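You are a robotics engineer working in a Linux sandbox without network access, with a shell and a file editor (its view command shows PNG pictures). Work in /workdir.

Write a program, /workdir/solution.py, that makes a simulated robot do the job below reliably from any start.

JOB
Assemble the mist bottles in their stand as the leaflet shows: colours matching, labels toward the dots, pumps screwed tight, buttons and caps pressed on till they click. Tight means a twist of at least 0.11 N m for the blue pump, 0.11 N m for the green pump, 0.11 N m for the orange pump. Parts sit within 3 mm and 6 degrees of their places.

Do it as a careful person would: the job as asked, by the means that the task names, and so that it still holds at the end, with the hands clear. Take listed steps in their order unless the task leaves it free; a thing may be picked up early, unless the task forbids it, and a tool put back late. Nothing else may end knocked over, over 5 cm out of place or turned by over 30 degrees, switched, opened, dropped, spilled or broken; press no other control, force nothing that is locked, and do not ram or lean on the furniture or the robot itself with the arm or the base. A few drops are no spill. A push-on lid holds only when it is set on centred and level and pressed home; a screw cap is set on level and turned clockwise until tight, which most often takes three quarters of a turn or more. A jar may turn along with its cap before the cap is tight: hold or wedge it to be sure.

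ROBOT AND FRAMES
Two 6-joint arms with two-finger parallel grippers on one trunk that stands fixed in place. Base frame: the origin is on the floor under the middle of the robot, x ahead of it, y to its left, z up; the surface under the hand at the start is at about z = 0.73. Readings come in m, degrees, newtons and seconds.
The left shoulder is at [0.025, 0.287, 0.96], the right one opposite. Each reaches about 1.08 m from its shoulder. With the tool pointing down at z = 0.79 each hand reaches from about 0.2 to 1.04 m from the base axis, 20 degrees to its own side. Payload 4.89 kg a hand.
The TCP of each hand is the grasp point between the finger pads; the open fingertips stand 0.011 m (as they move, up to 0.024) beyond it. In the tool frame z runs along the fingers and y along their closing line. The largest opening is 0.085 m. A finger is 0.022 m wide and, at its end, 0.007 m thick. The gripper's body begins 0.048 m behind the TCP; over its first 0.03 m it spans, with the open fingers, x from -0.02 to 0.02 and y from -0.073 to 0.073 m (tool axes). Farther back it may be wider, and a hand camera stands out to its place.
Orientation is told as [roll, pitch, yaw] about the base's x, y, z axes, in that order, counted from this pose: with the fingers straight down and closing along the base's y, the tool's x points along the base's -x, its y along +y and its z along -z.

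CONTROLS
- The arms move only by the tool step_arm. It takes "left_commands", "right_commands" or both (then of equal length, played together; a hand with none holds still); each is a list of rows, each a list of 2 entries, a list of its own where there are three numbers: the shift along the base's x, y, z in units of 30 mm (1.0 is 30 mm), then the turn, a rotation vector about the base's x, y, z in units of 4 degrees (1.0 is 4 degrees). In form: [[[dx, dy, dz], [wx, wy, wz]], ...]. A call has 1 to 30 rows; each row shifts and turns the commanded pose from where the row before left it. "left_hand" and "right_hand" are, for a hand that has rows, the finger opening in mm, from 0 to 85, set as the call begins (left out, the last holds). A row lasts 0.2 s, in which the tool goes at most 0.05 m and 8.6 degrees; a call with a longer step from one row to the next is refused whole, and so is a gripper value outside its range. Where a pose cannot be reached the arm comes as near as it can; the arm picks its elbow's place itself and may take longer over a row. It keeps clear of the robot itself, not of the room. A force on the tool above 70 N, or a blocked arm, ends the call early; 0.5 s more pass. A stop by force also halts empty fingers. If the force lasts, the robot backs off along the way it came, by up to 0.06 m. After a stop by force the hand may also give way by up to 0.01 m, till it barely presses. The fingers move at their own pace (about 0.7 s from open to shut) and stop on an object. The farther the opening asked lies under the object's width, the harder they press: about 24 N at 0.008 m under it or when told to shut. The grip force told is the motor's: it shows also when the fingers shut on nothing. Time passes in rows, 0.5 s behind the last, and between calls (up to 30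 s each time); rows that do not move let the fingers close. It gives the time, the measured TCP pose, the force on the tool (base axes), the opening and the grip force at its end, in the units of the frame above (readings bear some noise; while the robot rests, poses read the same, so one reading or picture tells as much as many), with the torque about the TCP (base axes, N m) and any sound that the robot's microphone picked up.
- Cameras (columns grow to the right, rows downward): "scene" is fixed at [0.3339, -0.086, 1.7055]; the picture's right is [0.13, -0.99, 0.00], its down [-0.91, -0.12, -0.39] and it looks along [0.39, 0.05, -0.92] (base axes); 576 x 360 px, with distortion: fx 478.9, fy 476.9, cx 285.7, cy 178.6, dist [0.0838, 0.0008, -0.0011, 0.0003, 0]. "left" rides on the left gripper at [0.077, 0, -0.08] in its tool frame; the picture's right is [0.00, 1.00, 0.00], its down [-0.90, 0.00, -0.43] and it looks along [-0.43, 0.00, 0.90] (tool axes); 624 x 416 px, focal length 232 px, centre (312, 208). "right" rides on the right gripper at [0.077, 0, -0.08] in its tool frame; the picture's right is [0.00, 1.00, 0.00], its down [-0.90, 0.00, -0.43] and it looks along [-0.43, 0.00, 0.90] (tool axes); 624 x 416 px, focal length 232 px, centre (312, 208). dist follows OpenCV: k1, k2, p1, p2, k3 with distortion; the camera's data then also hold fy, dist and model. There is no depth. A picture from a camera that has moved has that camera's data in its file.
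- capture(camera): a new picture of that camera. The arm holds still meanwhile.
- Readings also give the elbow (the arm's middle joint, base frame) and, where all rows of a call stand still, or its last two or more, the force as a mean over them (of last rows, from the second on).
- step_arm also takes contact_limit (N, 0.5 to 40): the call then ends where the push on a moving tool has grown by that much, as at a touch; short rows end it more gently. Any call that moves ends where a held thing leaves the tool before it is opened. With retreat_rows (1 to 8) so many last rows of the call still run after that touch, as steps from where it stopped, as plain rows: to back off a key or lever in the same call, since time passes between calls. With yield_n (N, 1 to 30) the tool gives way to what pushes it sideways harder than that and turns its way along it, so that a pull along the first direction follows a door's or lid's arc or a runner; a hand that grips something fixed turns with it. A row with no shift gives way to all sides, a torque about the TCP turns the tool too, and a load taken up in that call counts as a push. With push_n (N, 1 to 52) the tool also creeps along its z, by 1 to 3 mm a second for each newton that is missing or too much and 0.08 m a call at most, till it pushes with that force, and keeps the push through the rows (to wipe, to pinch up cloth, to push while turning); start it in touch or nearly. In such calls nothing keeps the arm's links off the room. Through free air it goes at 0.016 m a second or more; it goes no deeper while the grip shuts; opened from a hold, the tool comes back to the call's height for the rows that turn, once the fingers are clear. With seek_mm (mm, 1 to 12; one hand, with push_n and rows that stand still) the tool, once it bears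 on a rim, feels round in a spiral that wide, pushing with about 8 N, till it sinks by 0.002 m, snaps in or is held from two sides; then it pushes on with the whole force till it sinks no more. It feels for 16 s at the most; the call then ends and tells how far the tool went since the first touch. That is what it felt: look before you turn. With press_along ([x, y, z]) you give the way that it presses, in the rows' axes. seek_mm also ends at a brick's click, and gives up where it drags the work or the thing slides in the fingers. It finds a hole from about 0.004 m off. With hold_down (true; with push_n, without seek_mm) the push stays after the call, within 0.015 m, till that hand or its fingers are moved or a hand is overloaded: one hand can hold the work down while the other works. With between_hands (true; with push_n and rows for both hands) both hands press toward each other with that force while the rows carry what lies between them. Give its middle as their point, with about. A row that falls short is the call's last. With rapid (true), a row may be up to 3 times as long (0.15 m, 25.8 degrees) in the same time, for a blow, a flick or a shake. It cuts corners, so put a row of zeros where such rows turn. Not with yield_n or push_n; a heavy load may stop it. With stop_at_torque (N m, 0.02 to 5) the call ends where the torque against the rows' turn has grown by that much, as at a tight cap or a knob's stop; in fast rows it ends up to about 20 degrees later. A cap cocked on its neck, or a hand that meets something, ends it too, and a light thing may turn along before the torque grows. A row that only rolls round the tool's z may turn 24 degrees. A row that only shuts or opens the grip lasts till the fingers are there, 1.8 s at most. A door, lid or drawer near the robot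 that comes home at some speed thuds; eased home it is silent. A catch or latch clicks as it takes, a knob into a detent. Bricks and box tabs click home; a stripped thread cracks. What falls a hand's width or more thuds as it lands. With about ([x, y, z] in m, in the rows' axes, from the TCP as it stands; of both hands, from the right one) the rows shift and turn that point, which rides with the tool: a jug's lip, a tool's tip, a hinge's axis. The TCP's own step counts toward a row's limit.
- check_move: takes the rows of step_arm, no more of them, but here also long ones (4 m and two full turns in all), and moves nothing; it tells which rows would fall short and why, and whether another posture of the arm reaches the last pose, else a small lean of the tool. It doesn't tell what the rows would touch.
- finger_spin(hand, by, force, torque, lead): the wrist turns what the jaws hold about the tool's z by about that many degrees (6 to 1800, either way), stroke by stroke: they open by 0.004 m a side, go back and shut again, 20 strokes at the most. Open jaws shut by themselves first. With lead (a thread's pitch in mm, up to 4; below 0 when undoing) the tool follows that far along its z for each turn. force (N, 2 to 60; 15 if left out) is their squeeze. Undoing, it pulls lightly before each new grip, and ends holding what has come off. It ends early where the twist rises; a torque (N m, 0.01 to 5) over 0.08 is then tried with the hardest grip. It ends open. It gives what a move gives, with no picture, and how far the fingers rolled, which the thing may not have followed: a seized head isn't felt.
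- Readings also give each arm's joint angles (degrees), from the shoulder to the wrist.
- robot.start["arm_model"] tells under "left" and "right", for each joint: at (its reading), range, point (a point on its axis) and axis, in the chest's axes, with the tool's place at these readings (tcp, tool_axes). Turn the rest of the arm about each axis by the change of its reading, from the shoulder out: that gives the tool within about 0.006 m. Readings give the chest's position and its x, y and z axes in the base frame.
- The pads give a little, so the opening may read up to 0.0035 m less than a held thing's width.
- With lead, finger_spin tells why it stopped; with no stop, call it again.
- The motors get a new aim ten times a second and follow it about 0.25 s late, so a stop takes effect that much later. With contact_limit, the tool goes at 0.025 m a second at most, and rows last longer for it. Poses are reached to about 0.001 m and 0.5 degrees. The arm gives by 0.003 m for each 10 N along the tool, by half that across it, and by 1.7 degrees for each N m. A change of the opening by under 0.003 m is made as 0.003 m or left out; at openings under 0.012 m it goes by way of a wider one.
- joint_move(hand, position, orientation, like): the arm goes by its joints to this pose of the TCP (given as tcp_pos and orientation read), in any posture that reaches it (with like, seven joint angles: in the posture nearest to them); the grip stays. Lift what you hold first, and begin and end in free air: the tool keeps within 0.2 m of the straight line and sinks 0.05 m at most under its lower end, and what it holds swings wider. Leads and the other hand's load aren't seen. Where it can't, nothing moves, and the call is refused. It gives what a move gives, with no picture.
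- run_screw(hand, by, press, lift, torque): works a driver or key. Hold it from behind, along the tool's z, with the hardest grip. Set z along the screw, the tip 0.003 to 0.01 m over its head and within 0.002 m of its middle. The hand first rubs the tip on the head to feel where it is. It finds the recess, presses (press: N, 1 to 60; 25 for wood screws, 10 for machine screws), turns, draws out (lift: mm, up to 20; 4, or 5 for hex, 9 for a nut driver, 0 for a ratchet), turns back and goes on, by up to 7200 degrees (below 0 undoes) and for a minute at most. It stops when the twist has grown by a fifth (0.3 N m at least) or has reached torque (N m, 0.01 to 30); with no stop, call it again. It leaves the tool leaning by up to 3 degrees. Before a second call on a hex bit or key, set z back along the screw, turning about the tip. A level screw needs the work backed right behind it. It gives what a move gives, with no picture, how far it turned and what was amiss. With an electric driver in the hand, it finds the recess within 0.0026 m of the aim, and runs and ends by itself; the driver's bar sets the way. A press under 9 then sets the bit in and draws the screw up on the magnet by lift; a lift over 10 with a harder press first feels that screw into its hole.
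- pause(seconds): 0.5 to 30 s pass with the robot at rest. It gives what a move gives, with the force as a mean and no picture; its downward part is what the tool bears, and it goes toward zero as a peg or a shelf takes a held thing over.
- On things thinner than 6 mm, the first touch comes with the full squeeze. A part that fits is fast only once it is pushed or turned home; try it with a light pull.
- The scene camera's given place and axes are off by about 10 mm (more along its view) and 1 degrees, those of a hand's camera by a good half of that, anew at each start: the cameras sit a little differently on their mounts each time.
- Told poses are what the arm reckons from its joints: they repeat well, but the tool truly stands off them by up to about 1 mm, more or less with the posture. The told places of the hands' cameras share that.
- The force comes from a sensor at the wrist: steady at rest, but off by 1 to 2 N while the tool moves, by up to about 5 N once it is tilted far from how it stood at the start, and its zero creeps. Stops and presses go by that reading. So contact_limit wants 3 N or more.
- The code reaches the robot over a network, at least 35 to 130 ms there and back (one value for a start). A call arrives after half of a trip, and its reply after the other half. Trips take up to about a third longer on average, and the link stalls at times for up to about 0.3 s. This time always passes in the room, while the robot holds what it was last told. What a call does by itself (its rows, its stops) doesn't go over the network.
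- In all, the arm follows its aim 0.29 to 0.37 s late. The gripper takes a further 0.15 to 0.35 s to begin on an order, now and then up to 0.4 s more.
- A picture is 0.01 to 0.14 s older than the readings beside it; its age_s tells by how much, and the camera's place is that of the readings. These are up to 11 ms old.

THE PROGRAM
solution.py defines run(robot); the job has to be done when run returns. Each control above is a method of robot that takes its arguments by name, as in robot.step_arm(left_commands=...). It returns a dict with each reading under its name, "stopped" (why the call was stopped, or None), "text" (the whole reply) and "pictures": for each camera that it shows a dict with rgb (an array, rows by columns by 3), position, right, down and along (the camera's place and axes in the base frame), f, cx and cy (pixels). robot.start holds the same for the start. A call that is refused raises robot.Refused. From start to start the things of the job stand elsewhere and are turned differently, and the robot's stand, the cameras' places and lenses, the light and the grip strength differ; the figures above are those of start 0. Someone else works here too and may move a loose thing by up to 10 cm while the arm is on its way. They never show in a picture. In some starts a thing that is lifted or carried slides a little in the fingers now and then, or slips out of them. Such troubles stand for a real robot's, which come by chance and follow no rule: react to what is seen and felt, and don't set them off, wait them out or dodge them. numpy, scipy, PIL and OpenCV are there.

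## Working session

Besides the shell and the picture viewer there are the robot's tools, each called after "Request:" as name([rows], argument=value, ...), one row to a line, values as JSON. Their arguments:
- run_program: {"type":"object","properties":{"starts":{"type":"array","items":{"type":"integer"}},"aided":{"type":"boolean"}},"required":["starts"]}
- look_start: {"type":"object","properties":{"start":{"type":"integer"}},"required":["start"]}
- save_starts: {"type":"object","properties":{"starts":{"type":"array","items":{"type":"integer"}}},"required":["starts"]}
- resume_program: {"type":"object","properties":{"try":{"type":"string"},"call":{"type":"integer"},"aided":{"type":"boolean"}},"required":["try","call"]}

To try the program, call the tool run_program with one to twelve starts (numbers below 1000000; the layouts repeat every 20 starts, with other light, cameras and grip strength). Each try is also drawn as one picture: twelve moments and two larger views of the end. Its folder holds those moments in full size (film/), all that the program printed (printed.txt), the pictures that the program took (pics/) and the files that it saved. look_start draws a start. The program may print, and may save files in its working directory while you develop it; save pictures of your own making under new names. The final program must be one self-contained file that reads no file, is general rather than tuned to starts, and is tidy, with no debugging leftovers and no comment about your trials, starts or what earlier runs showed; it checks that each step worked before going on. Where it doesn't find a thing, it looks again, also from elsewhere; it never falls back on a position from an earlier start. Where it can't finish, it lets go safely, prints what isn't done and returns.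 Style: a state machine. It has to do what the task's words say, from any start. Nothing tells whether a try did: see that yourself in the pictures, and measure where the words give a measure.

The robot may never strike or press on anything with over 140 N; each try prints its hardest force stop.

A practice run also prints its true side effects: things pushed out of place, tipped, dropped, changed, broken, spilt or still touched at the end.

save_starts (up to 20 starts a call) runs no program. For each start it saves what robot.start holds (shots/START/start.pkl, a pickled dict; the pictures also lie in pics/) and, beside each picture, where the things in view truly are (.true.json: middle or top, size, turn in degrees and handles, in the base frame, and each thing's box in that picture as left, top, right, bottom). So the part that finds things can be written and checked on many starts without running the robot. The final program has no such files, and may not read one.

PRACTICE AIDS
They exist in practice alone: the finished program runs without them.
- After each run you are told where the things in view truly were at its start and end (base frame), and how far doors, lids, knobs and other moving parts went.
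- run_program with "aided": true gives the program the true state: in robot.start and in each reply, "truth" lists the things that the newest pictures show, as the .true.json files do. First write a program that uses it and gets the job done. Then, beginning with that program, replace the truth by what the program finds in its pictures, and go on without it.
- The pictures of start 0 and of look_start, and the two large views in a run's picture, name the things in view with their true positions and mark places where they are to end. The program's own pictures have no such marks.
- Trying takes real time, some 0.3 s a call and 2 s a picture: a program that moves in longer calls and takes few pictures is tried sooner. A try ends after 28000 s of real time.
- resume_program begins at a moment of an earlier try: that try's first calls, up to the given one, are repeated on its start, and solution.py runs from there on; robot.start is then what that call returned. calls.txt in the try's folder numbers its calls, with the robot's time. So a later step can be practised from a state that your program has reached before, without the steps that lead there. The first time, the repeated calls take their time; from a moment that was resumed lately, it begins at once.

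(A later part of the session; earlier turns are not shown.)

```bash
cd /workdir/dev; cat src/50_vision.py src/60_parts.py
```

```text
# ------------------------------------------------------------------------------------------ vision

# Twists (shift, turn) along which a fit may move a pose, each as long as the doubt about it.
SLIDE = np.diag([30.0, 30.0, 0.0, 0.0, 0.0, 30.0])
SLIDE_AND_RISE = np.diag([30.0, 30.0, 1.5, 0.0, 0.0, 30.0])
NUDGE = np.diag([1.0, 1.0, 0.5, 0.0, 0.0, 1.0])
ROAM = np.diag([30.0, 30.0, 6.0, 0.0, 0.0, 30.0])
TUMBLE = np.diag([30.0, 30.0, 5.0, 30.0, 30.0, 30.0])
MOUNT_DOUBT = np.diag([6.0, 6.0, 6.0, 1.0, 1.0, 1.0])

# points: model points; pulls: pixels across the edge for each mm that a point moves;
# offsets: pixels from the point to the edge that was found; weights: how clear that edge is
Edges = namedtuple("Edges", "points pulls offsets weights")


class View:
    """A picture of a hand's camera. Its screens are the boxes of the robot and what it holds."""

    def __init__(self, arm, picture, screens):
        self.arm, self.rgb = arm, picture["rgb"]
        axes = np.c_[picture["right"], picture["down"], picture["along"]]
        self.told = frame(1000 * np.array(picture["position"]),
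                          Rotation.from_matrix(axes).as_matrix())
        self.focal = picture["f"]
        self.centre = np.array([picture["cx"], picture["cy"]]) - 0.5
        self.screens = np.concatenate([self.tool @ finger_boxes(arm.jaw_gap()), screens])
        self.tone = cv2.GaussianBlur(np.sqrt(self.rgb.astype(np.float32)), (0, 0), 0.7)
        self.maps = {}

    def unscreened(self):
        view = copy.copy(self)
        view.screens = NO_BOXES
        return view

    @property
    def tool(self):
        return frame(self.arm.offset) @ self.told @ inv(CAMERA)

    @property
    def camera(self):
        return frame(self.arm.offset) @ self.told @ self.arm.mount

    @property
    def eye(self):
        return place(self.camera)

    def project(self, points):
        local = carry(inv(self.camera), points)
        return local[..., :2] / np.maximum(local[..., 2:], 1.0) * self.focal + self.centre

    def rays(self, pixels):
        pixels = np.atleast_2d(pixels)
        local = np.c_[(pixels - self.centre) / self.focal, np.ones(len(pixels))]
        return unit(local) @ self.camera[:3, :3].T

    def on_level(self, pixels, z):
        rays = self.rays(pixels)
        return self.eye + rays * ((z - self.eye[2]) / np.minimum(rays[:, 2], -1e-3))[:, None]

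    def sees(self, points, things=NO_BOXES, border=4):
        pixels = self.project(points)
        size = np.array(self.rgb.shape[1::-1])
        seen = ((pixels > border) & (pixels < size - 1 - border)).all(-1)
        seen &= (points - self.eye) @ axis(self.camera) > 20
        boxes = np.concatenate([self.screens, things])
        seen[seen] = ~hidden(self.eye, points[seen], boxes)
        return seen

    def chroma(self):
        """Log ratios of red and of blue to green, both zero on the board."""
        balance = 1.0 if self.arm.board_colour is None else self.arm.board_colour
        rgb = self.tone ** 2 / np.float32(balance) + 4
        return np.log(rgb[..., 0] / rgb[..., 1]), np.log(rgb[..., 2] / rgb[..., 1])

    def tint(self, colour):
        """For each pixel, how far it leans to a part's colour or the board's: 1 is clearly so."""
        if not self.maps:
            red, blue = self.chroma()
            self.maps = {"blue": (blue - red / 2 - 0.1) / 0.4,
                         "green": (np.minimum(-red, 0.15 - blue) - 0.05) / 0.25,
                         "orange": (red - blue - 0.35) / 0.85,
                         "board": (1.4 - np.abs(red - blue) / 0.25).clip(0, 1)}
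        return self.maps[colour]

    def likeness(self, colour):
        return self.tint(colour).clip(0, 1)

    def sample(self, image, pixels):
        grid = np.float32(np.atleast_2d(pixels))
        grid = grid if grid.ndim == 3 else grid[None]
        values = cv2.remap(image, grid, None, cv2.INTER_LINEAR, borderMode=cv2.BORDER_REPLICATE)
        return values.reshape(np.shape(pixels)[:-1] + image.shape[2:])

    def edges(self, points, normals, reach, colour=None):
        """Look for an edge along each normal; with a colour, for one where that colour ends."""
        if not len(points):
            return Edges(points, points, np.zeros(0), np.zeros(0))
        steps = np.arange(-2 * round(reach) - 6, 2 * round(reach) + 7) / 2
        pixels = self.project(points)
        line = pixels[:, None] + steps[:, None] * normals[:, None]
        tone = self.sample(self.tone, line)
        contrast = length(np.roll(tone, -1, 1) - np.roll(tone, 1, 1))
        peak = (contrast >= np.roll(contrast, 1, 1)) & (contrast >= np.roll(contrast, -1, 1))
        clear = contrast / (contrast + 0.5) * ramp(contrast, 0.1, 0.3)
        if colour:
            tint = self.sample(self.tint(colour), line)
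            tint = uniform_filter1d(0.6 * tint.clip(0, 1) + 0.4 * tint.clip(-2, 2), 3, 1)
            clear = clear * ramp(np.roll(tint, 4, 1) - np.roll(tint, -4, 1), 0.05, 0.5)
        merit = peak * clear * np.exp(-0.5 * (steps / reach) ** 2)
        row, best = np.arange(len(points)), 6 + merit[:, 6:-6].argmax(1)
        low, top, high = (contrast[row, best + k] for k in (-1, 0, 1))
        offsets = steps[best] + np.clip(0.25 * (high - low) / (2 * top - low - high + 1e-6), -1, 1)
        pulls = np.stack([((self.project(points + 0.1 * way) - pixels) * normals).sum(1) * 10
                          for way in (X, Y, Z)], 1)
        return Edges(points, pulls, offsets, (peak * clear)[row, best])

    def line_edges(self, points, tangents, reach, things=NO_BOXES, colour=None):
        """Edges along model lines that run anticlockwise, seen from above, round their face."""
        seen = self.sees(points, things)
        points = points[seen]
        along = unit(self.project(points + tangents[seen]) - self.project(points))
        return self.edges(points, np.c_[-along[:, 1], along[:, 0]], reach, colour)

    def hull(self, points):
        """The outline of a convex solid: its corners, their pixels and the sides' normals."""
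        pixels = self.project(points)
        order = cv2.convexHull(np.float32(pixels), returnPoints=False)[:, 0]
        sides = unit(np.roll(pixels[order], -1, 0) - pixels[order])
        return points[order], pixels[order], np.c_[sides[:, 1], -sides[:, 0]]

    def outline_edges(self, hulls, alike, reach, things, colour):
        """Edges along the outline of some convex solids, but not before others of their colour."""
        shapes = [self.hull(hull) for hull in hulls + alike]
        found = []
        for index, (points, pixels, normals) in enumerate(shapes[:len(hulls)]):
            way = np.r_[0, np.cumsum(length(np.roll(pixels, -1, 0) - pixels))]
            at = np.arange(0.5, way[-1], max(way[-1] / 64, 2.0))
            side = np.searchsorted(way, at) - 1
            share = ((at - way[side]) / np.diff(way)[side])[:, None]
            points = (1 - share) * points[side] + share * np.roll(points, -1, 0)[side]
            keep, pixels = self.sees(points, things), self.project(points)
            for _, others, outward in shapes[:index] + shapes[index + 1:]:
                keep &= ((pixels[:, None] - others) * outward).sum(-1).max(1) > 1.5
            found.append(self.edges(points[keep], normals[side][keep], reach, colour))
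        return join(found)

    def blobs(self, colour, without=()):
        """Middle pixels and solid angles of the patches of a colour, but for the given solids."""
        mask = np.uint8(self.likeness(colour) > 0.55)
        for points in without:
            pixels = np.int32(np.clip(self.hull(points)[1], -5000, 5000).round())
            cv2.fillConvexPoly(mask, pixels, 0)
            cv2.polylines(mask, [pixels], True, 0, 5)
        middles, areas = np.zeros((0, 2)), []
        for contour in cv2.findContours(mask, cv2.RETR_EXTERNAL, cv2.CHAIN_APPROX_SIMPLE)[0]:
            hull = cv2.convexHull(contour)
            moments = cv2.moments(hull)
            if moments["m00"] > 15:
                middles = np.r_[middles, [(moments["m10"], moments["m01"])] / np.r_[moments["m00"]]]
                areas.append(moments["m00"] + cv2.arcLength(hull, True) / 2)
        return middles, areas * (self.rays(middles) @ axis(self.camera)) ** 3 / self.focal ** 2


def join(edge_sets):
    return Edges(*map(np.concatenate, zip(*edge_sets)))


def leverage(edges, pivot):
    """Pixels across each edge for a shift by 1 mm and for a turn by 1 degree about the pivot."""
    return np.c_[edges.pulls, np.radians(np.cross(edges.points - pivot, edges.pulls))]


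def solve(slopes, edges, reach, moved):
    """The robust least-squares step, in units of doubt, after those already moved."""
    step = np.zeros(len(moved))
    for scale in np.array([0.6, 0.4, 0.25, 0.25]) * reach:
        weights = edges.weights / (1 + ((edges.offsets - slopes @ step) / scale) ** 2) ** 2
        step = np.linalg.solve(slopes.T @ (weights[:, None] * slopes) + np.eye(len(step)),
                               slopes.T @ (weights * edges.offsets) - moved)
    return step


def support(edges):
    """The share of a model's edges that the pictures bear out."""
    slack = np.hypot(0.5, 0.45 * length(edges.pulls))
    fits = ramp(edges.weights, 0.05, 0.3) * np.exp(-0.5 * (edges.offsets / slack) ** 2)
    return fits.sum() / (len(fits) + 5)


def refine(pose, freedom, measure, reaches):
    """Move a pose until its edges lie on the pictures'. Gives the pose and its support."""
    moved = np.zeros(len(freedom))
    for reach in reaches:
        edges = measure(pose, reach)
        step = solve(leverage(edges, place(pose)) @ freedom.T, edges, reach, moved)
        pose, moved = twisted(pose, step @ freedom), moved + step
    return pose, support(measure(pose, 2))


def rectangle(x, y, half, margin, count):
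    """Points and tangents along a level rectangle, anticlockwise, but for its corners."""
    points, tangents = [], []
    for normal in (X, Y, -X, -Y):
        tangent = np.cross(Z, normal)
        run = np.linspace(-1, 1, count) * (np.abs(tangent[:2]) @ half - margin)
        points.append((x, y, 0) + normal * np.r_[half, 0] + run[:, None] * tangent)
        tangents.append(np.tile(tangent, (count, 1)))
    return np.concatenate(points), np.concatenate(tangents)


def stand_edges(view, pose, reach, things=NO_BOXES):
    lines = [rectangle(0, 0, STAND_HALF, 11, 20)]
    for slot in SLOTS:
        lines.append(rectangle(POCKET_X, slot, np.full(2, POCKET_HALF), 4, 6))
        lines.append((ring(DOT_RADIUS, 0, 16) + (DOT_X, slot, 0), np.cross(Z, ring(1, 0, 16))))
    points, tangents = map(np.concatenate, zip(*lines))
    return view.line_edges(carry(pose, points), tangents @ pose[:3, :3].T, reach, things)


def fit_stand(views, pose, things=NO_BOXES, freedom=SLIDE_AND_RISE, reaches=(6, 4, 3, 2, 2)):
    def measure(pose, reach):
        return join([stand_edges(view, pose, reach, things) for view in views])
    return refine(pose, freedom, measure, reaches)


def check_stand(view, pose, things):
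    """Fit a pose that should be right already. Its support is that of the weaker direction."""
    pose = fit_stand([view], pose, things, NUDGE, (2, 2, 2))[0]
    edges = stand_edges(view, pose, 2, things)
    lengthwise = np.abs(edges.pulls @ axis(pose, 0)) > np.abs(edges.pulls @ axis(pose, 1))
    return pose, min(support(Edges(*(field[some] for field in edges)))
                     for some in (lengthwise, ~lengthwise))


def find_stand(view, z, things=NO_BOXES):
    """Try the poses that a blue and a green dot suggest. Gives the best one and its support."""
    dots = {}
    for colour in ("blue", "green"):
        middles, angles = view.blobs(colour)
        points = view.on_level(middles, z)
        areas = angles * length(points - view.eye) ** 2 / -view.rays(middles)[:, 2]
        dots[colour] = points[np.abs(np.log(areas / (np.pi * DOT_RADIUS ** 2))) < 0.8]
    best = None, 0.0
    for blue, green in itertools.product(dots["blue"], dots["green"]):
        for at_blue, at_green in itertools.permutations(SLOTS, 2):
            if abs(length(blue - green) / abs(at_blue - at_green) - 1) < 0.12:
                y = unit((blue - green) / (at_blue - at_green))
                pose = frame((blue + green) / 2, np.c_[np.cross(y, Z), y, Z])
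                pose = pose @ shift(-DOT_X, -(at_blue + at_green) / 2, 0)
                best = max(best, fit_stand([view], pose, things, ROAM), key=lambda fit: fit[1])
    return best


def read_dots(views, stand):
    """For each colour, the slot whose dot has it."""
    def merit(colour, slot):
        points = carry(stand, ring(3, 0, 6) + (DOT_X, slot, 0))
        return sum(view.sample(view.likeness(colour), view.project(points)).mean()
                   for view in views if view.sees(points).all())
    order = max(itertools.permutations(SLOTS), key=lambda order: sum(map(merit, COLOURS, order)))
    return dict(zip(COLOURS, order))


def seek_stand(view, guess, things=NO_BOXES):
    """Fit the stand from several starts round a guess."""
    return max((fit_stand([view], shift(x, y, 0) @ guess, things, ROAM, (8, 5, 3, 2))
                for x, y in itertools.product((0, -10, 10), repeat=2)), key=lambda fit: fit[1])


def calibrate(arm, views, stand):
    """Find the camera's true place on its hand from views of the stand."""
    moved = np.zeros(12)
    apparent = [seek_stand(view, stand)[0] for view in views]
    for reach in (12, 6, 4, 3, 2, 2):
        found, slopes = [], []
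        for view, pose in zip(views, apparent):
            edges = stand_edges(view, pose, 3)
            way = edges.points - carry(stand @ inv(pose), edges.points)
            found.append(edges._replace(offsets=edges.offsets + (edges.pulls * way).sum(1)))
            to_camera = np.kron(np.eye(2), view.camera[:3, :3])
            slopes.append(np.c_[leverage(edges, place(stand)) @ SLIDE_AND_RISE,
                                -leverage(edges, view.eye) @ to_camera @ MOUNT_DOUBT])
        step = solve(np.concatenate(slopes), join(found), reach, moved)
        moved += step
        stand = twisted(stand, step[:6] @ SLIDE_AND_RISE)
        arm.mount = arm.mount @ twisted(np.eye(4), step[6:] @ MOUNT_DOUBT)
        apparent = [stand] * len(views)
    return stand, min(support(stand_edges(view, stand, 2)) for view in views)


def find_board(views):
    """Slide the board's front and side edges over a map of where wood gives way to grey."""
    cell, z = 4.0, TABLE_Z + BOARD_THICKNESS
    cells = place(shift(*np.mgrid[200:1100:cell, -700:700:cell], z))
    half_x, half_y = np.int32(np.round(BOARD_HALF / cell))
    merit = np.zeros(cells.shape[:2])
    for view in views:
        red, blue = view.chroma()
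        warmth = view.sample(red - blue, view.project(cells))
        warmth[~view.sees(cells)] = np.nan
        fall_x, fall_y = (np.nan_to_num(np.roll(warmth, 2, k) - np.roll(warmth, -2, k))
                          .clip(-0.3, 0.3) for k in (0, 1))
        front = uniform_filter1d(fall_x, 2 * half_y, 1) * half_y
        side = uniform_filter1d(fall_y, 2 * half_x, 0) * half_x
        merit += np.roll(front, half_x, 0) + np.roll(side, half_y, 1) - np.roll(side, -half_y, 1)
    merit = gaussian_filter(merit, 1.5)
    best = np.unravel_index(merit.argmax(), merit.shape)
    return frame(cells[best]) if merit[best] > 0.05 * (half_x + half_y) else None


def board_colour(view, board):
    points = carry(board, place(shift(*np.mgrid[-140:141:7, -310:311:7], 0)).reshape(-1, 3))
    rgb = view.sample(view.tone, view.project(points[view.sees(points)])) ** 2 + 1
    return np.median(rgb / rgb[:, 1:2], 0)


def fit_board(views, pose, things):
    points, tangents = rectangle(0, 0, BOARD_HALF, 10, 40)

    def outline(view, pose, reach):
        top, along = carry(pose, points), tangents @ pose[:3, :3].T
        side_shows = ((view.eye - top) * np.cross(along, Z)).sum(1, keepdims=True) > 0
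        return view.line_edges(top - side_shows * BOARD_THICKNESS * Z, along, reach, things, "board")

    return refine(pose, SLIDE, lambda pose, reach: join([outline(view, pose, reach)
                                                         for view in views]), (12, 8, 4, 2, 2))


# ------------------------------------------------------------------------------- finding the parts

BORNE_OUT, WELL_BORNE_OUT = 0.35, 0.5       # shares of a part's outline
OUTLINE_LAG = 1.5                           # rounded edges make a held part seem this much farther


def resting_poses(kind):
    """Ways in which a part can rest on a level surface through the origin."""
    lying = shift(0, 0, kind.radius) @ turn(Y, 90.0)
    standing = shift(0, 0, kind.half_length)
    if kind is PUMP:
        return list(turn(Z, np.arange(0, 360, 45.0)) @ lying)
    if kind is BOTTLE:
        return [*(turn(Z, np.arange(0, 90, 22.5)) @ standing),
                *(turn(Z, np.arange(0, 360, 30.0)) @ lying)]
    return [standing, *(turn(Z, np.arange(0, 180, 30.0)) @ lying)]


class Finder:
    """Finds one part in some views."""

    def __init__(self, world, part, views):
        self.world, self.part, self.kind, self.views = world, part, part.kind, views
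        self.things = world.things([part])
        self.alike = world.same_colour(part)

    def measure(self, pose, reach):
        hulls = [carry(pose, hull) for hull in self.kind.hulls]
        return join([view.outline_edges(hulls, self.alike, reach, self.things, self.part.colour)
                     for view in self.views])

    def fill(self, view, points):
        """How much of the part's colour a view shows at some points; None if it can't tell."""
        seen = view.sees(points, self.things)
        if seen.mean() < 0.7:
            return None
        return view.sample(view.likeness(self.part.colour), view.project(points[seen])).mean()

    def is_gone(self, pose):
        """Whether the newest view that shows a pose's place finds it empty."""
        points = carry(pose, self.kind.hulls[0] * 0.8)
        fills = [self.fill(view, points) for view in self.views
                 if length(view.eye - place(pose)) < 400]
        fills = [fill for fill in fills if fill is not None]
        return bool(fills) and fills[-1] < 0.25

    def ground(self, points):
        """The height of what a part would rest on at each point."""
        heights = self.world.height(points)
        for top in (self.world.board @ RACK[0], self.world.stand @ STAND):
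            local = carry(inv(top), points)
            over = (np.abs(local[:, :2]) < 1).all(1) & (local[:, 2] > 1)
            heights[over] = top[2, 3] + top[2, 2]
        return heights

    def hints(self):
        """Places that patches of the right colour and size point to, with the views that agree."""
        world, kind = self.world, self.kind
        levels = world.board[2, 3] + np.array([-BOARD_THICKNESS, 0, STAND_HEIGHT, 88])
        heights = {kind.radius, kind.half_length + 2}
        blobs = [view.blobs(self.part.colour, self.alike) for view in self.views]
        points = [np.zeros((0, 3))]
        for view, (middles, _) in zip(self.views, blobs):
            for level, height in itertools.product(levels, heights) if len(middles) else ():
                found = view.on_level(middles, level + height)
                points.append(found[np.abs(self.ground(found) - level) < 3])
        points = np.concatenate(points)
        local = carry(inv(world.board @ TABLE), points)
        points = points[(np.abs(local[:, :2]) < 1).all(1)]
        agree = np.zeros((len(points), len(self.views)))
        for index, (view, (middles, angles)) in enumerate(zip(self.views, blobs)):
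            if not len(points):
                break
            away = length(points - view.eye)[:, None]
            miss = length(unit(points - view.eye)[:, None] - view.rays(middles)) * away
            areas = angles * away ** 2
            size = np.maximum(np.log(kind.areas[0] / areas), np.log(areas / kind.areas[1]))
            match = np.exp(-(miss / (0.6 * kind.radius + 1)) ** 2 - (size.clip(0) / 0.5) ** 2)
            seen = view.sees(points, self.things) & (away[:, 0] < 550)
            agree[:, index] = seen * match.max(1, initial=0)
            likeness = cv2.dilate(view.likeness(self.part.colour), np.ones((7, 7)))
            empty = view.sample(likeness, view.project(points)) < 0.3
            agree[seen & empty & (agree[:, index] < 0.1), :index] *= 0.3
        hints = []
        for best in np.argsort(-agree.sum(1)):
            if agree[best].max() > 0.3 and all(length(points[best] - point) > 2 * kind.radius
                                               for point, _ in hints):
                views = [view for view, vote in zip(self.views, agree[best]) if vote > 0.15]
                hints.append((points[best], views))
        return hints[:3]

    def reaches(self, point):
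        size = self.views[0].focal * self.kind.radius / min(length(view.eye - point)
                                                           for view in self.views)
        return np.maximum(np.array([0.7, 0.5, 0.3, 0.15, 0]) * size, 2)

    def fit_at(self, point, freedom=SLIDE):
        """The resting pose near a point that the views bear out best, and its support."""
        floor = shift(point[0], point[1], self.ground(point[None])[0])
        starts = [floor @ pose for pose in resting_poses(self.kind)]
        if self.kind is PUMP and floor[2, 3] > self.world.board[2, 3] + STAND_HEIGHT + 10:
            starts = [floor @ shift(0, 0, PUMP.half_length)]
        seat = self.world.seat(self.part)
        if length(place(seat) - point) < 8:
            starts, freedom = [seat], ROAM
        starts = [pose for pose in starts if abs(pose[2, 3] - point[2]) < 18] or starts
        reaches = self.reaches(point)
        fits = [refine(pose, SLIDE, self.measure, reaches[:3]) for pose in starts]
        fits.sort(key=lambda fit: -fit[1])
        fits = [refine(pose, freedom, self.measure, reaches[2:]) for pose, _ in fits[:3]]
        return max(fits, key=lambda fit: fit[1])

    def fit_leaning(self, point):
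        """Like fit_at, for a part that may lean on something."""
        starts = frame(point) @ turn(Z, np.arange(0, 360, 45.0)) @ turn(Y, 55.0)
        if self.kind in (BOTTLE, PUMP):
            starts = [*starts, *(starts @ turn(Y, 60.0))]
        reaches = self.reaches(point)
        fits = [refine(pose, TUMBLE, self.measure, np.repeat(reaches[:3], 2)) for pose in starts]
        return refine(max(fits, key=lambda fit: fit[1])[0], TUMBLE, self.measure, reaches[2:])

    def fit(self, point, freedom=SLIDE):
        """The best pose near a point, at rest or else leaning, and its support."""
        pose, backing = self.fit_at(point, freedom)
        if 0.1 < backing < WELL_BORNE_OUT and len(self.views) > 1:
            leaning, more = self.fit_leaning(point)
            if more > backing + 0.15:
                return leaning, more
        return pose, backing

    def follow(self, pose, rise=0.0):
        """Fit a pose that is nearly known. Gives it and its support, or None if it is hidden."""
        turns = self.kind.square or 5 < slant(pose) < 175
        if len(self.measure(pose, 2).weights) < 16:
            return pose, None
        return refine(pose, np.diag([3, 3, rise, 0, 0, 5 * turns]), self.measure, (5, 3, 2, 2))

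    def slid_hold(self, hold):
        """The part's pose in the tool frame if it is clearly no longer the given one, else None."""
        tool = self.views[0].tool
        x, y, z = tool[:3, :3].T
        freedom = np.array([(*x, 0, 0, 0), (*z, 0, 0, 0), (0, 0, 0, *y)])
        unmoved = refine(tool @ hold, 0.5 * freedom, self.measure, (2, 2))[1]
        starts = tool @ shift((0, 0, 0, 0, 3, -3), 0, (0, -3, 3, 6, 0, 0)) @ hold
        pose, backing = max((refine(start, 2 * freedom, self.measure, (4, 3, 2, 2))
                             for start in starts), key=lambda fit: fit[1])
        dev_note("load", unmoved, backing, place(inv(tool) @ pose - hold))
        if backing < max(unmoved + 0.2, 0.45):
            return None
        return inv(tool) @ frame(OUTLINE_LAG * unit(self.views[0].eye - place(pose))) @ pose

    def inspect(self):
        """Whether the part is seen to sit right on the stand, and its pose if it is there at all."""
        seat = self.part.pose
        pose, backing = self.follow(seat, rise=6.0)
        dev_note("inspect", self.part.name, place(pose - seat), backing)
        if backing is not None and backing < BORNE_OUT:
            return False, None
        labelled = self.kind is not BOTTLE or self.mark(self.views[0], self.faces(pose)[0]) > -0.2
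        return labelled and pose[2, 3] - seat[2, 3] < 2.5, pose

    def search(self):
        """The merit and the pose of the best fit in all the views; no pose if there is none."""
        best, hints = (0.0, None), self.hints()
        for fit, (point, views) in itertools.product((Finder.fit_at, Finder.fit_leaning), hints):
            leaning = fit is Finder.fit_leaning
            if leaning and (best[0] > 0.5 or len(views) < 2):
                continue
            nearest = sorted(views, key=lambda view: length(view.eye - point))[:3]
            pose, backing = fit(Finder(self.world, self.part, nearest), point)
            raised = self.ground(point[None])[0] > self.world.board[2, 3] + 10
            merit = backing - 0.3 / len(views) + 0.15 * (raised == (self.kind is PUMP) and not leaning)
            if merit > max(best[0], 0.35) and not self.is_gone(pose):
                best = merit, pose
        return best

    def faces(self, pose):
        """The frames of a bottle's sides or of another part's ends, z pointing outward."""
        if self.kind is BOTTLE:
            return pose @ turn(Z, np.arange(0, 360, 90.0)) @ turn(Y, -90.0) @ shift(0, 0, 17.5)
        return pose @ turn(Y, np.array([180.0, 0.0])) @ shift(0, 0, self.kind.half_length)

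    def mark(self, view, face):
        """How clearly a view shows a face with the label or the hole (1) or without it (-1)."""
        weight = ramp(axis(face) @ unit(view.eye - place(face)), 0.15, 0.4)
        if self.kind is BOTTLE:
            spots = place(shift(*np.meshgrid(np.add.outer(LABEL_SPAN, (-4, 4)), np.arange(-10, 11)), 0))
        else:
            spots = np.stack([ring(self.kind.bore - less, 0) for less in np.arange(0, 2.1, 0.25)], 1)
        spots = carry(face, spots)
        seen = view.sees(spots, self.things)
        rgb = view.sample(view.tone, view.project(spots)) ** 2 + 2
        if self.kind is BOTTLE:
            levels = np.log(rgb.min(-1))
            steps = [(levels[:, inside] - levels[:, outside])[seen[:, inside] & seen[:, outside]]
                     for inside, outside in ((1, 0), (2, 3))]
            clear = [ramp(np.median(step), 0.12, 0.42) if len(step) > 10 else 0.5 for step in steps]
        else:
            levels = np.log(rgb.sum(-1))[seen.all(1)]
            steps = np.abs(levels[:, 4:] - levels[:, :-4]).max(1)
            clear = ramp(np.percentile(steps, 60), 0.12, 0.32) if len(steps) > 12 else 0.5
        return weight * (2 * np.mean(clear) - 1)

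    def orient(self, pose):
        """Turn a pose so that the label or the hole is where the views show it.

        Gives the pose, how sure that is, and the directions in which faces are still unseen.
        """
        if self.kind is PUMP or (self.kind is BOTTLE and slant(pose) > 20):
            return pose, np.inf, np.zeros((0, 3))
        marks = []
        for view in self.views:
            apparent = refine(pose, NUDGE, Finder(self.world, self.part, [view]).measure, (3, 2))[0]
            marks.append([self.mark(view, face) for face in self.faces(apparent)])
        marks, faces = np.array(marks).reshape(-1, len(self.faces(pose))), self.faces(pose)
        best, second = np.argsort(-marks.sum(0))[:2]
        flip = turn(Z, 90.0 * best) if self.kind is BOTTLE else turn(Y, 180.0 * best)
        unseen = (np.abs(marks).sum(0) < 0.5) & (axis(faces)[:, 2] > -0.5)
        return pose @ flip, (marks[:, best] - marks[:, second]).sum(), axis(faces)[unseen]
```

```bash
cd /workdir/dev; cat src/70_planning.py
```

```text
# ---------------------------------------------------------------------------------------- planning

ROUTE_MARGIN, THING_MARGIN, FLOOR_MARGIN = 10.0, 2.5, 0.8
APPROACH = 45.0     # straight way of the fingers to a grasp and back
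HOVER = 12.0        # room under a part that waits over its place
PLAY = 10.0         # by which the jaws open wider than a part
TIGHT_PLAY = 6.0    # the same where there is little room
BRACING_OPENING = 20.0
DEPTHS = (1.5, 3.0, 4.5, 7.0, 9.5)
# Heights and setbacks toward the robot at which a route may cross over.
CROSSINGS = ((0, 0), (840, 0), (870, 0), (900, 0), (940, 0), (990, 0), (900, 70), (870, -30),
             (960, 100), (960, -50), (1030, 60), (1080, 150))
VIEW_TURNS = np.array([tool_pose(ORIGIN, yaw, pitch, roll) for yaw in range(-180, 180, 30)
                       for pitch in (-45, -25, -5, 15, 30) for roll in (-28, 0, 28)])
VIEW_SPOTS = unit(np.array([(0, -0.12, 1), (0, -0.45, 1), (-0.5, -0.15, 1), (0.5, -0.15, 1)]))

# hold: the part's pose in the tool frame; width: between the pads; opening: of the jaws on their
# way in; draw: straight way back with the part; direct: whether it goes to its seat, or is first
# set down for a better grasp
Plan = namedtuple("Plan", "hold width opening draw direct")


class Planner:
    """Chooses routes, viewpoints and grasps for one arm that keep clear of all that is known."""

    def __init__(self, world, arm, other):
        self.world, self.arm, self.other = world, arm, other
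        self.play = PLAY
        self.brush = 0.0              # how far the fingers may push a loose button or cap aside

    def other_arm(self):
        return self.other.body(self.other.aim[None], extra=self.other.load_boxes())[0]

    def obstacles(self):
        return np.concatenate([self.world.floor(), self.world.hazards(), self.other_arm()])

    def route(self, goal, opening):
        """Stops that lead to the goal as low as is safe, or None."""
        arm, start, obstacles = self.arm, self.arm.aim, self.obstacles()
        for level, back in CROSSINGS:
            stops = [start]
            for end in (start, goal):
                if level > end[2, 3] + 2 or back:
                    stops.append(shift(-back, 0, max(level - end[2, 3], 0)) @ end)
            stops.append(goal)
            tools = np.concatenate([start[None]] + [arm.path(a, b, 12.0, 4.0)
                                                    for a, b in zip(stops, stops[1:])])
            if not arm.reaches(tools[3:]).all():
                continue
            way = np.cumsum(np.r_[0, length(np.diff(place(tools), axis=0))
                                  + 2 * angle_between(tools[1:], tools[:-1])])
            gaps = clearance(arm.body(tools, opening, arm.load_boxes()), obstacles, 15.0)
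            needed = np.minimum(gaps[0] + 0.08 * way, gaps[-1] + 0.08 * (way[-1] - way)) - 2
            if (gaps >= np.minimum(needed, ROUTE_MARGIN)).all():
                return stops[1:]
        return None

    def viewpoints(self, points, distances, cost, opening, without=()):
        """Tool poses from which the points can be seen, the best first.

        cost rates the directions from the points to the camera.
        """
        arm, target = self.arm, points.mean(0)
        spots = carry(CAMERA, np.concatenate([VIEW_SPOTS * away for away in distances]))
        rotations = np.repeat(VIEW_TURNS[:, :3, :3], len(spots), 0)
        tools = frame(target - carry(VIEW_TURNS, spots).reshape(-1, 3), rotations)
        tools = tools[arm.reaches(tools)]
        eyes = place(tools @ CAMERA)
        costs = (cost(unit(eyes - target)) + length(eyes - target) / distances[0]
                 + 0.3 * (1 - (unit(target - eyes) * axis(tools @ CAMERA)).sum(1))
                 + np.abs(arm.spin(tools) - arm.spin(arm.aim)) / 600
                 + angle_between(tools, arm.aim) / 600)
        order = np.argsort(costs)[:700]
        tools, eyes, costs = tools[order], eyes[order], costs[order]
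        free = clearance(arm.body(tools, opening, arm.load_boxes()), self.obstacles(), 15.0) > 12
        tools, eyes, costs = tools[free], eyes[free], costs[free]
        things = np.concatenate([self.world.things(without), self.other_arm()])
        covered = hidden(eyes[:, None], points, things)
        covered |= hidden(place(CAMERA), carry(inv(tools), points),
                          np.concatenate([finger_boxes(opening), arm.load_boxes()]))
        covered = covered.mean(1)
        return [tools[k] for k in np.argsort(costs + 3 * covered) if covered[k] < 0.6]

    def room(self, tools, ways, opening, without, base=NO_BOXES, extra=NO_BOXES):
        """The least gap to things when each tool pose is shifted by each of the ways.

        It is negative where the arm can't reach, or where the hand would touch the floor or the
        base, to which it may come closer than to other things.
        """
        arm = self.arm
        light = [part for part in self.world.parts if part.kind.bore and not part.mounted]
        things = np.concatenate([self.world.things([*without, *light]), self.other_arm()])
        things = things[~np.isclose(things[:, None], base).all((2, 3)).any(1)]
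        light = self.world.part_boxes([part for part in self.world.parts
                                       if part in without or part not in light])
        under = np.concatenate([self.world.floor(), base])
        gaps = np.where(clearance(arm.body(tools, opening), under, 2.0) < FLOOR_MARGIN, -1.0, 15.0)
        for way in ways:
            moved = frame(way) @ tools
            gaps[~arm.reaches(moved)] = -1.0
            live = gaps > 0
            bodies = arm.body(moved[live], opening, extra)
            gaps[live] = np.min([gaps[live], clearance(bodies, things, 15.0),
                                 clearance(bodies, light, 15.0) + self.brush], 0)
        return gaps

    def seat_tool(self, part, hold, width):
        """The best tool pose for seating a part that is held so, and its cost; or None."""
        kind, world = part.kind, self.world
        tools = world.seat(part) @ turn(Z, np.arange(0, 360, 360 if kind.square else 15)) @ inv(hold)
        ways = [Z * rise for rise in np.linspace(0, kind.entry + HOVER, 6)]
        gaps = self.room(tools, ways, width + PLAY, [part], world.column(part))
        costs = (axis(tools, 0) @ axis(world.stand, 0) + np.abs(self.arm.spin(tools)) / 200
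                 + 0.2 * (8 - gaps).clip(0))
        best = np.argmin(np.where(gaps > THING_MARGIN, costs, np.inf))
        return (tools[best], costs[best]) if gaps[best] > THING_MARGIN else None

    def free_spots(self, part):
        """Places on the board with room to work, the best first, and their costs."""
        world = self.world
        spots = place(world.board @ shift(*np.mgrid[-120:121:20, -280:281:20], 0)).reshape(-1, 3)
        room = clearance(frame(spots)[:, None] @ box(1, 1, (0, 120)), world.things([part]), 80.0)
        costs = (length(spots - part.last_place) / 300 - room / 12
                 + (length(spots - self.arm.shoulder) - 680).clip(0) / 50)
        chosen = []
        for k in np.argsort(costs):
            if len(chosen) < 16 and (length(spots[chosen] - spots[k]) > 35).all():
                chosen.append(k)
        return spots[chosen], costs[chosen]

    def can_go_on(self, part, rests):
        """For poses in which a part might be left, whether the hand could then stand it up."""
        fingers = -unit(axis(rests) + 1.01 * Z)
        closing = unit(np.cross(Z, axis(rests) + 0.01 * axis(rests, 0)))
        closing = unit(np.cross(fingers, np.cross(closing, fingers)))
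        tools = frame(place(rests) + part.kind.grip[0] * axis(rests) - 27 * fingers,
                      np.stack([np.cross(closing, fingers), closing, fingers], -1))
        return np.any([self.room(tools @ turn(Z, spin), [ORIGIN, -fingers * APPROACH],
                                 2 * part.kind.radius + PLAY, [part]) > 8 for spin in (0.0, 180.0)], 0)

    def rest_tool(self, part, hold, width, pitch):
        """The best tool pose for setting a part down with the tool so tilted, and its cost."""
        spots, costs = self.free_spots(part)
        attitude = tool_pose(ORIGIN, 0.0, pitch)
        rest = attitude @ hold
        foot = np.r_[place(rest)[:2], carry(rest, part.kind.points)[:, 2].min()]
        turned = turn(Z, np.arange(0, 360, 30)) @ frame(-foot) @ attitude
        tools = (frame(spots)[:, None] @ turned).reshape(-1, 4, 4)
        ways = [ORIGIN, Z * HOVER * 2, -axis(tools) * APPROACH]
        gaps = self.room(tools, ways, width + PLAY, [part], extra=hold @ part.kind.boxes)
        costs = (np.repeat(costs - costs[0], len(turned)) + np.abs(self.arm.spin(tools)) / 200
                 + 0.3 * (15 - gaps))
        tools, costs = tools[gaps > 6], costs[gaps > 6]
        if not len(tools):
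            return None
        costs += 5 * ~self.can_go_on(part, tools @ hold)
        return tools[costs.argmin()], costs.min()

    def grasps(self, part, across):
        """Tool poses that take a part across its axis or by its ends, their costs, the width."""
        kind, pose = part.kind, part.pose
        if across:
            lying = 5 < slant(pose) < 175 and not kind.square
            first = unit(np.cross(Z, axis(pose))) if lying else axis(pose, 0)
            closing = turn(axis(pose), np.arange(0, 360, 90 if kind.square else 15))[:, :3, :3] @ first
        else:
            closing = np.array([axis(pose), -axis(pose)])
        closing = closing[np.abs(closing[:, 2]) < 0.52]
        # Flat ends need not be taken over their middle.
        width, short = (2 * kind.radius, 0) if across else (2 * kind.half_length, kind.radius - 3)
        down = unit(closing * closing[:, 2:] - Z)
        steepest = frame(ORIGIN, np.stack([np.cross(closing, down), closing, down], -1))
        along, deepest = kind.grip
        way, tilt, along, aside, depth = np.array(list(itertools.product(
            range(len(closing)), np.arange(-60, 61, 7.5), {along, 0.6 * along},
            (0, -2.5, 2.5, -5, 5), [d for d in DEPTHS if d <= deepest]))).reshape(-1, 5).T
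        tools = (frame(place(pose) + along[:, None] * axis(pose)) @ steepest[np.int32(way)]
                 @ turn(Y, tilt) @ shift(aside, 0, depth - short - fingertip(width)))
        costs = (np.abs(tilt) / 40 + 3 * np.abs(tools[:, 2, 1]) + 0.15 * np.abs(aside)
                 - 2.5 * np.log(np.minimum(depth, 11 - np.abs(aside)))
                 + np.abs(self.arm.spin(tools)) / 250
                 + (along if slant(pose) > 45 else -along) / 20)
        innermost = carry(inv(tools) @ pose, kind.points)[..., 2].min(1)
        closed = clearance(tools[:, None] @ finger_boxes(width), self.world.floor(), 2.0)
        keep = self.arm.reaches(tools) & (innermost > -26) & (closed >= FLOOR_MARGIN)
        return tools[keep], costs[keep], width

    @staticmethod
    def endings(part, holds):
        """What may follow some grasps, the most useful first: seat the part, stand it up, lay it
        down, stand it on its head. Yields costs, and the tool's tilts for setting it down."""
        bend = np.degrees(np.arctan2(holds[:, 0, 2], -holds[:, 2, 2]))
        if abs(holds[0, 1, 2]) > 0.5:
            yield np.zeros((1, len(holds))), np.zeros((1, len(holds)))
            return
        lying_pump = part.kind is PUMP and part.pose is not None and slant(part.pose) > 20
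        yield np.where(np.abs(bend) < (50 if lying_pump else 1), np.abs(bend) / 20, np.inf)[None], None
        # A button is too short for a full quarter turn near the floor, but it rights itself.
        slack = np.array([0.0, 12.0, 24.0] if part.kind is BUTTON else [0.0])[:, None]
        for goal in {BOTTLE: (0, 90), PUMP: (90,)}.get(part.kind, (0, 90, 180)):
            pitch = bend - np.where(bend < 0, -1, 1) * (goal + slack)
            yield np.where(np.abs(pitch) <= 62, np.abs(pitch) / 40 + slack / 12, np.inf), pitch

    def plan(self, part, aside=False):
        """The best way to take a part and to go on with it, or None."""
        for across in (True, False) if part.kind.bore else (True,):
            tools, costs, width = self.grasps(part, across)
            for extra, pitches in self.endings(part, inv(tools) @ part.pose) if len(tools) else ():
                if pitches is not None or not aside:
                    plan = self.best_plan(part, tools, width, costs + extra, pitches)
                    if plan:
                        return plan
        return None

    def best_plan(self, part, tools, width, costs, pitches):
        draw = PUMP.entry if part.kind is PUMP and slant(part.pose) <= 20 else APPROACH
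        useful = np.isfinite(costs).any(0)
        ways = [-axis(tools[useful]) * back for back in np.linspace(0, draw, 4)]
        gaps = np.full(len(tools), -1.0)
        opening = width + self.play
        gaps[useful] = self.room(tools[useful], ways, opening, [part], self.world.beneath(part))
        costs = np.where(gaps > THING_MARGIN, costs + 0.4 * (10 - gaps).clip(0), np.inf)
        plans, ends = [], {}
        for flat in np.argsort(costs, None)[:np.isfinite(costs).sum()]:
            option, k = np.unravel_index(flat, costs.shape)
            hold = inv(tools[k]) @ part.pose
            key = (option, *hold[:3, (0 if part.kind.square else 2):].round(1).ravel())
            if key not in ends:
                ends[key] = (self.seat_tool(part, hold, width) if pitches is None
                             else self.rest_tool(part, hold, width, pitches[option, k]))
            if ends[key]:
                plan = Plan(hold, width, opening, draw, pitches is None)
                plans.append((costs[option, k] + ends[key][1], plan))
            if len(plans) == 4 or len(ends) > 40:
                break
        return min(plans, key=lambda plan: plan[0])[1] if plans else None

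    def resting_place(self, part, hold, width):
        """The most useful pose in which a part that is held so can be set down, or None."""
        for costs, pitches in self.endings(part, hold[None]):
            for option in np.nonzero(np.isfinite(costs[:, 0]))[0] if pitches is not None else ():
                end = self.rest_tool(part, hold, width, pitches[option, 0])
                if end:
                    return end[0] @ hold
        return None

    def bracing_tools(self):
        """Tool poses, the best first, in which the fingertips press on the stand's front strip."""
        world, other = self.world, self.other
        x, y, yaw, pitch, spin = np.array(list(itertools.product(
            (-32, -28), np.arange(-77.5, 78, 15.5), (-40, -20, 0, 20, 40), (-55, -45, -35),
            (0, 180)))).T
        tools = world.stand @ tool_pose(np.c_[x, y, 0 * x], yaw, pitch) @ turn(Z, spin)
        tools = tools @ shift(np.where(spin, 11, -11), 0, -fingertip(BRACING_OPENING))
        stand = world.stand @ STAND[None]
        gaps = self.room(frame(2 * Z) @ tools, [ORIGIN, 25 * Z, 25 * Z - axis(tools) * APPROACH],
                         BRACING_OPENING, [], stand)
        swept = other.body(other.aim @ turn(Z, np.arange(0, 360, 30.0)), FULL_OPENING)[:, :-4]
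        apart = clearance(self.arm.body(tools, BRACING_OPENING), swept.reshape(-1, 4, 4))
        overhang = 17 * np.abs(np.sin(np.radians(yaw))) - x - STAND_HALF[0]
        costs = (np.abs(self.arm.spin(tools)) / 200 + np.abs(yaw) / 60 + np.abs(y) / 200
                 + 0.3 * (8 - gaps).clip(0) + 0.05 * (40 - apart))
        keep = (gaps > THING_MARGIN) & (apart > 12) & (overhang < -2)
        return tools[keep][np.argsort(costs[keep])]
```

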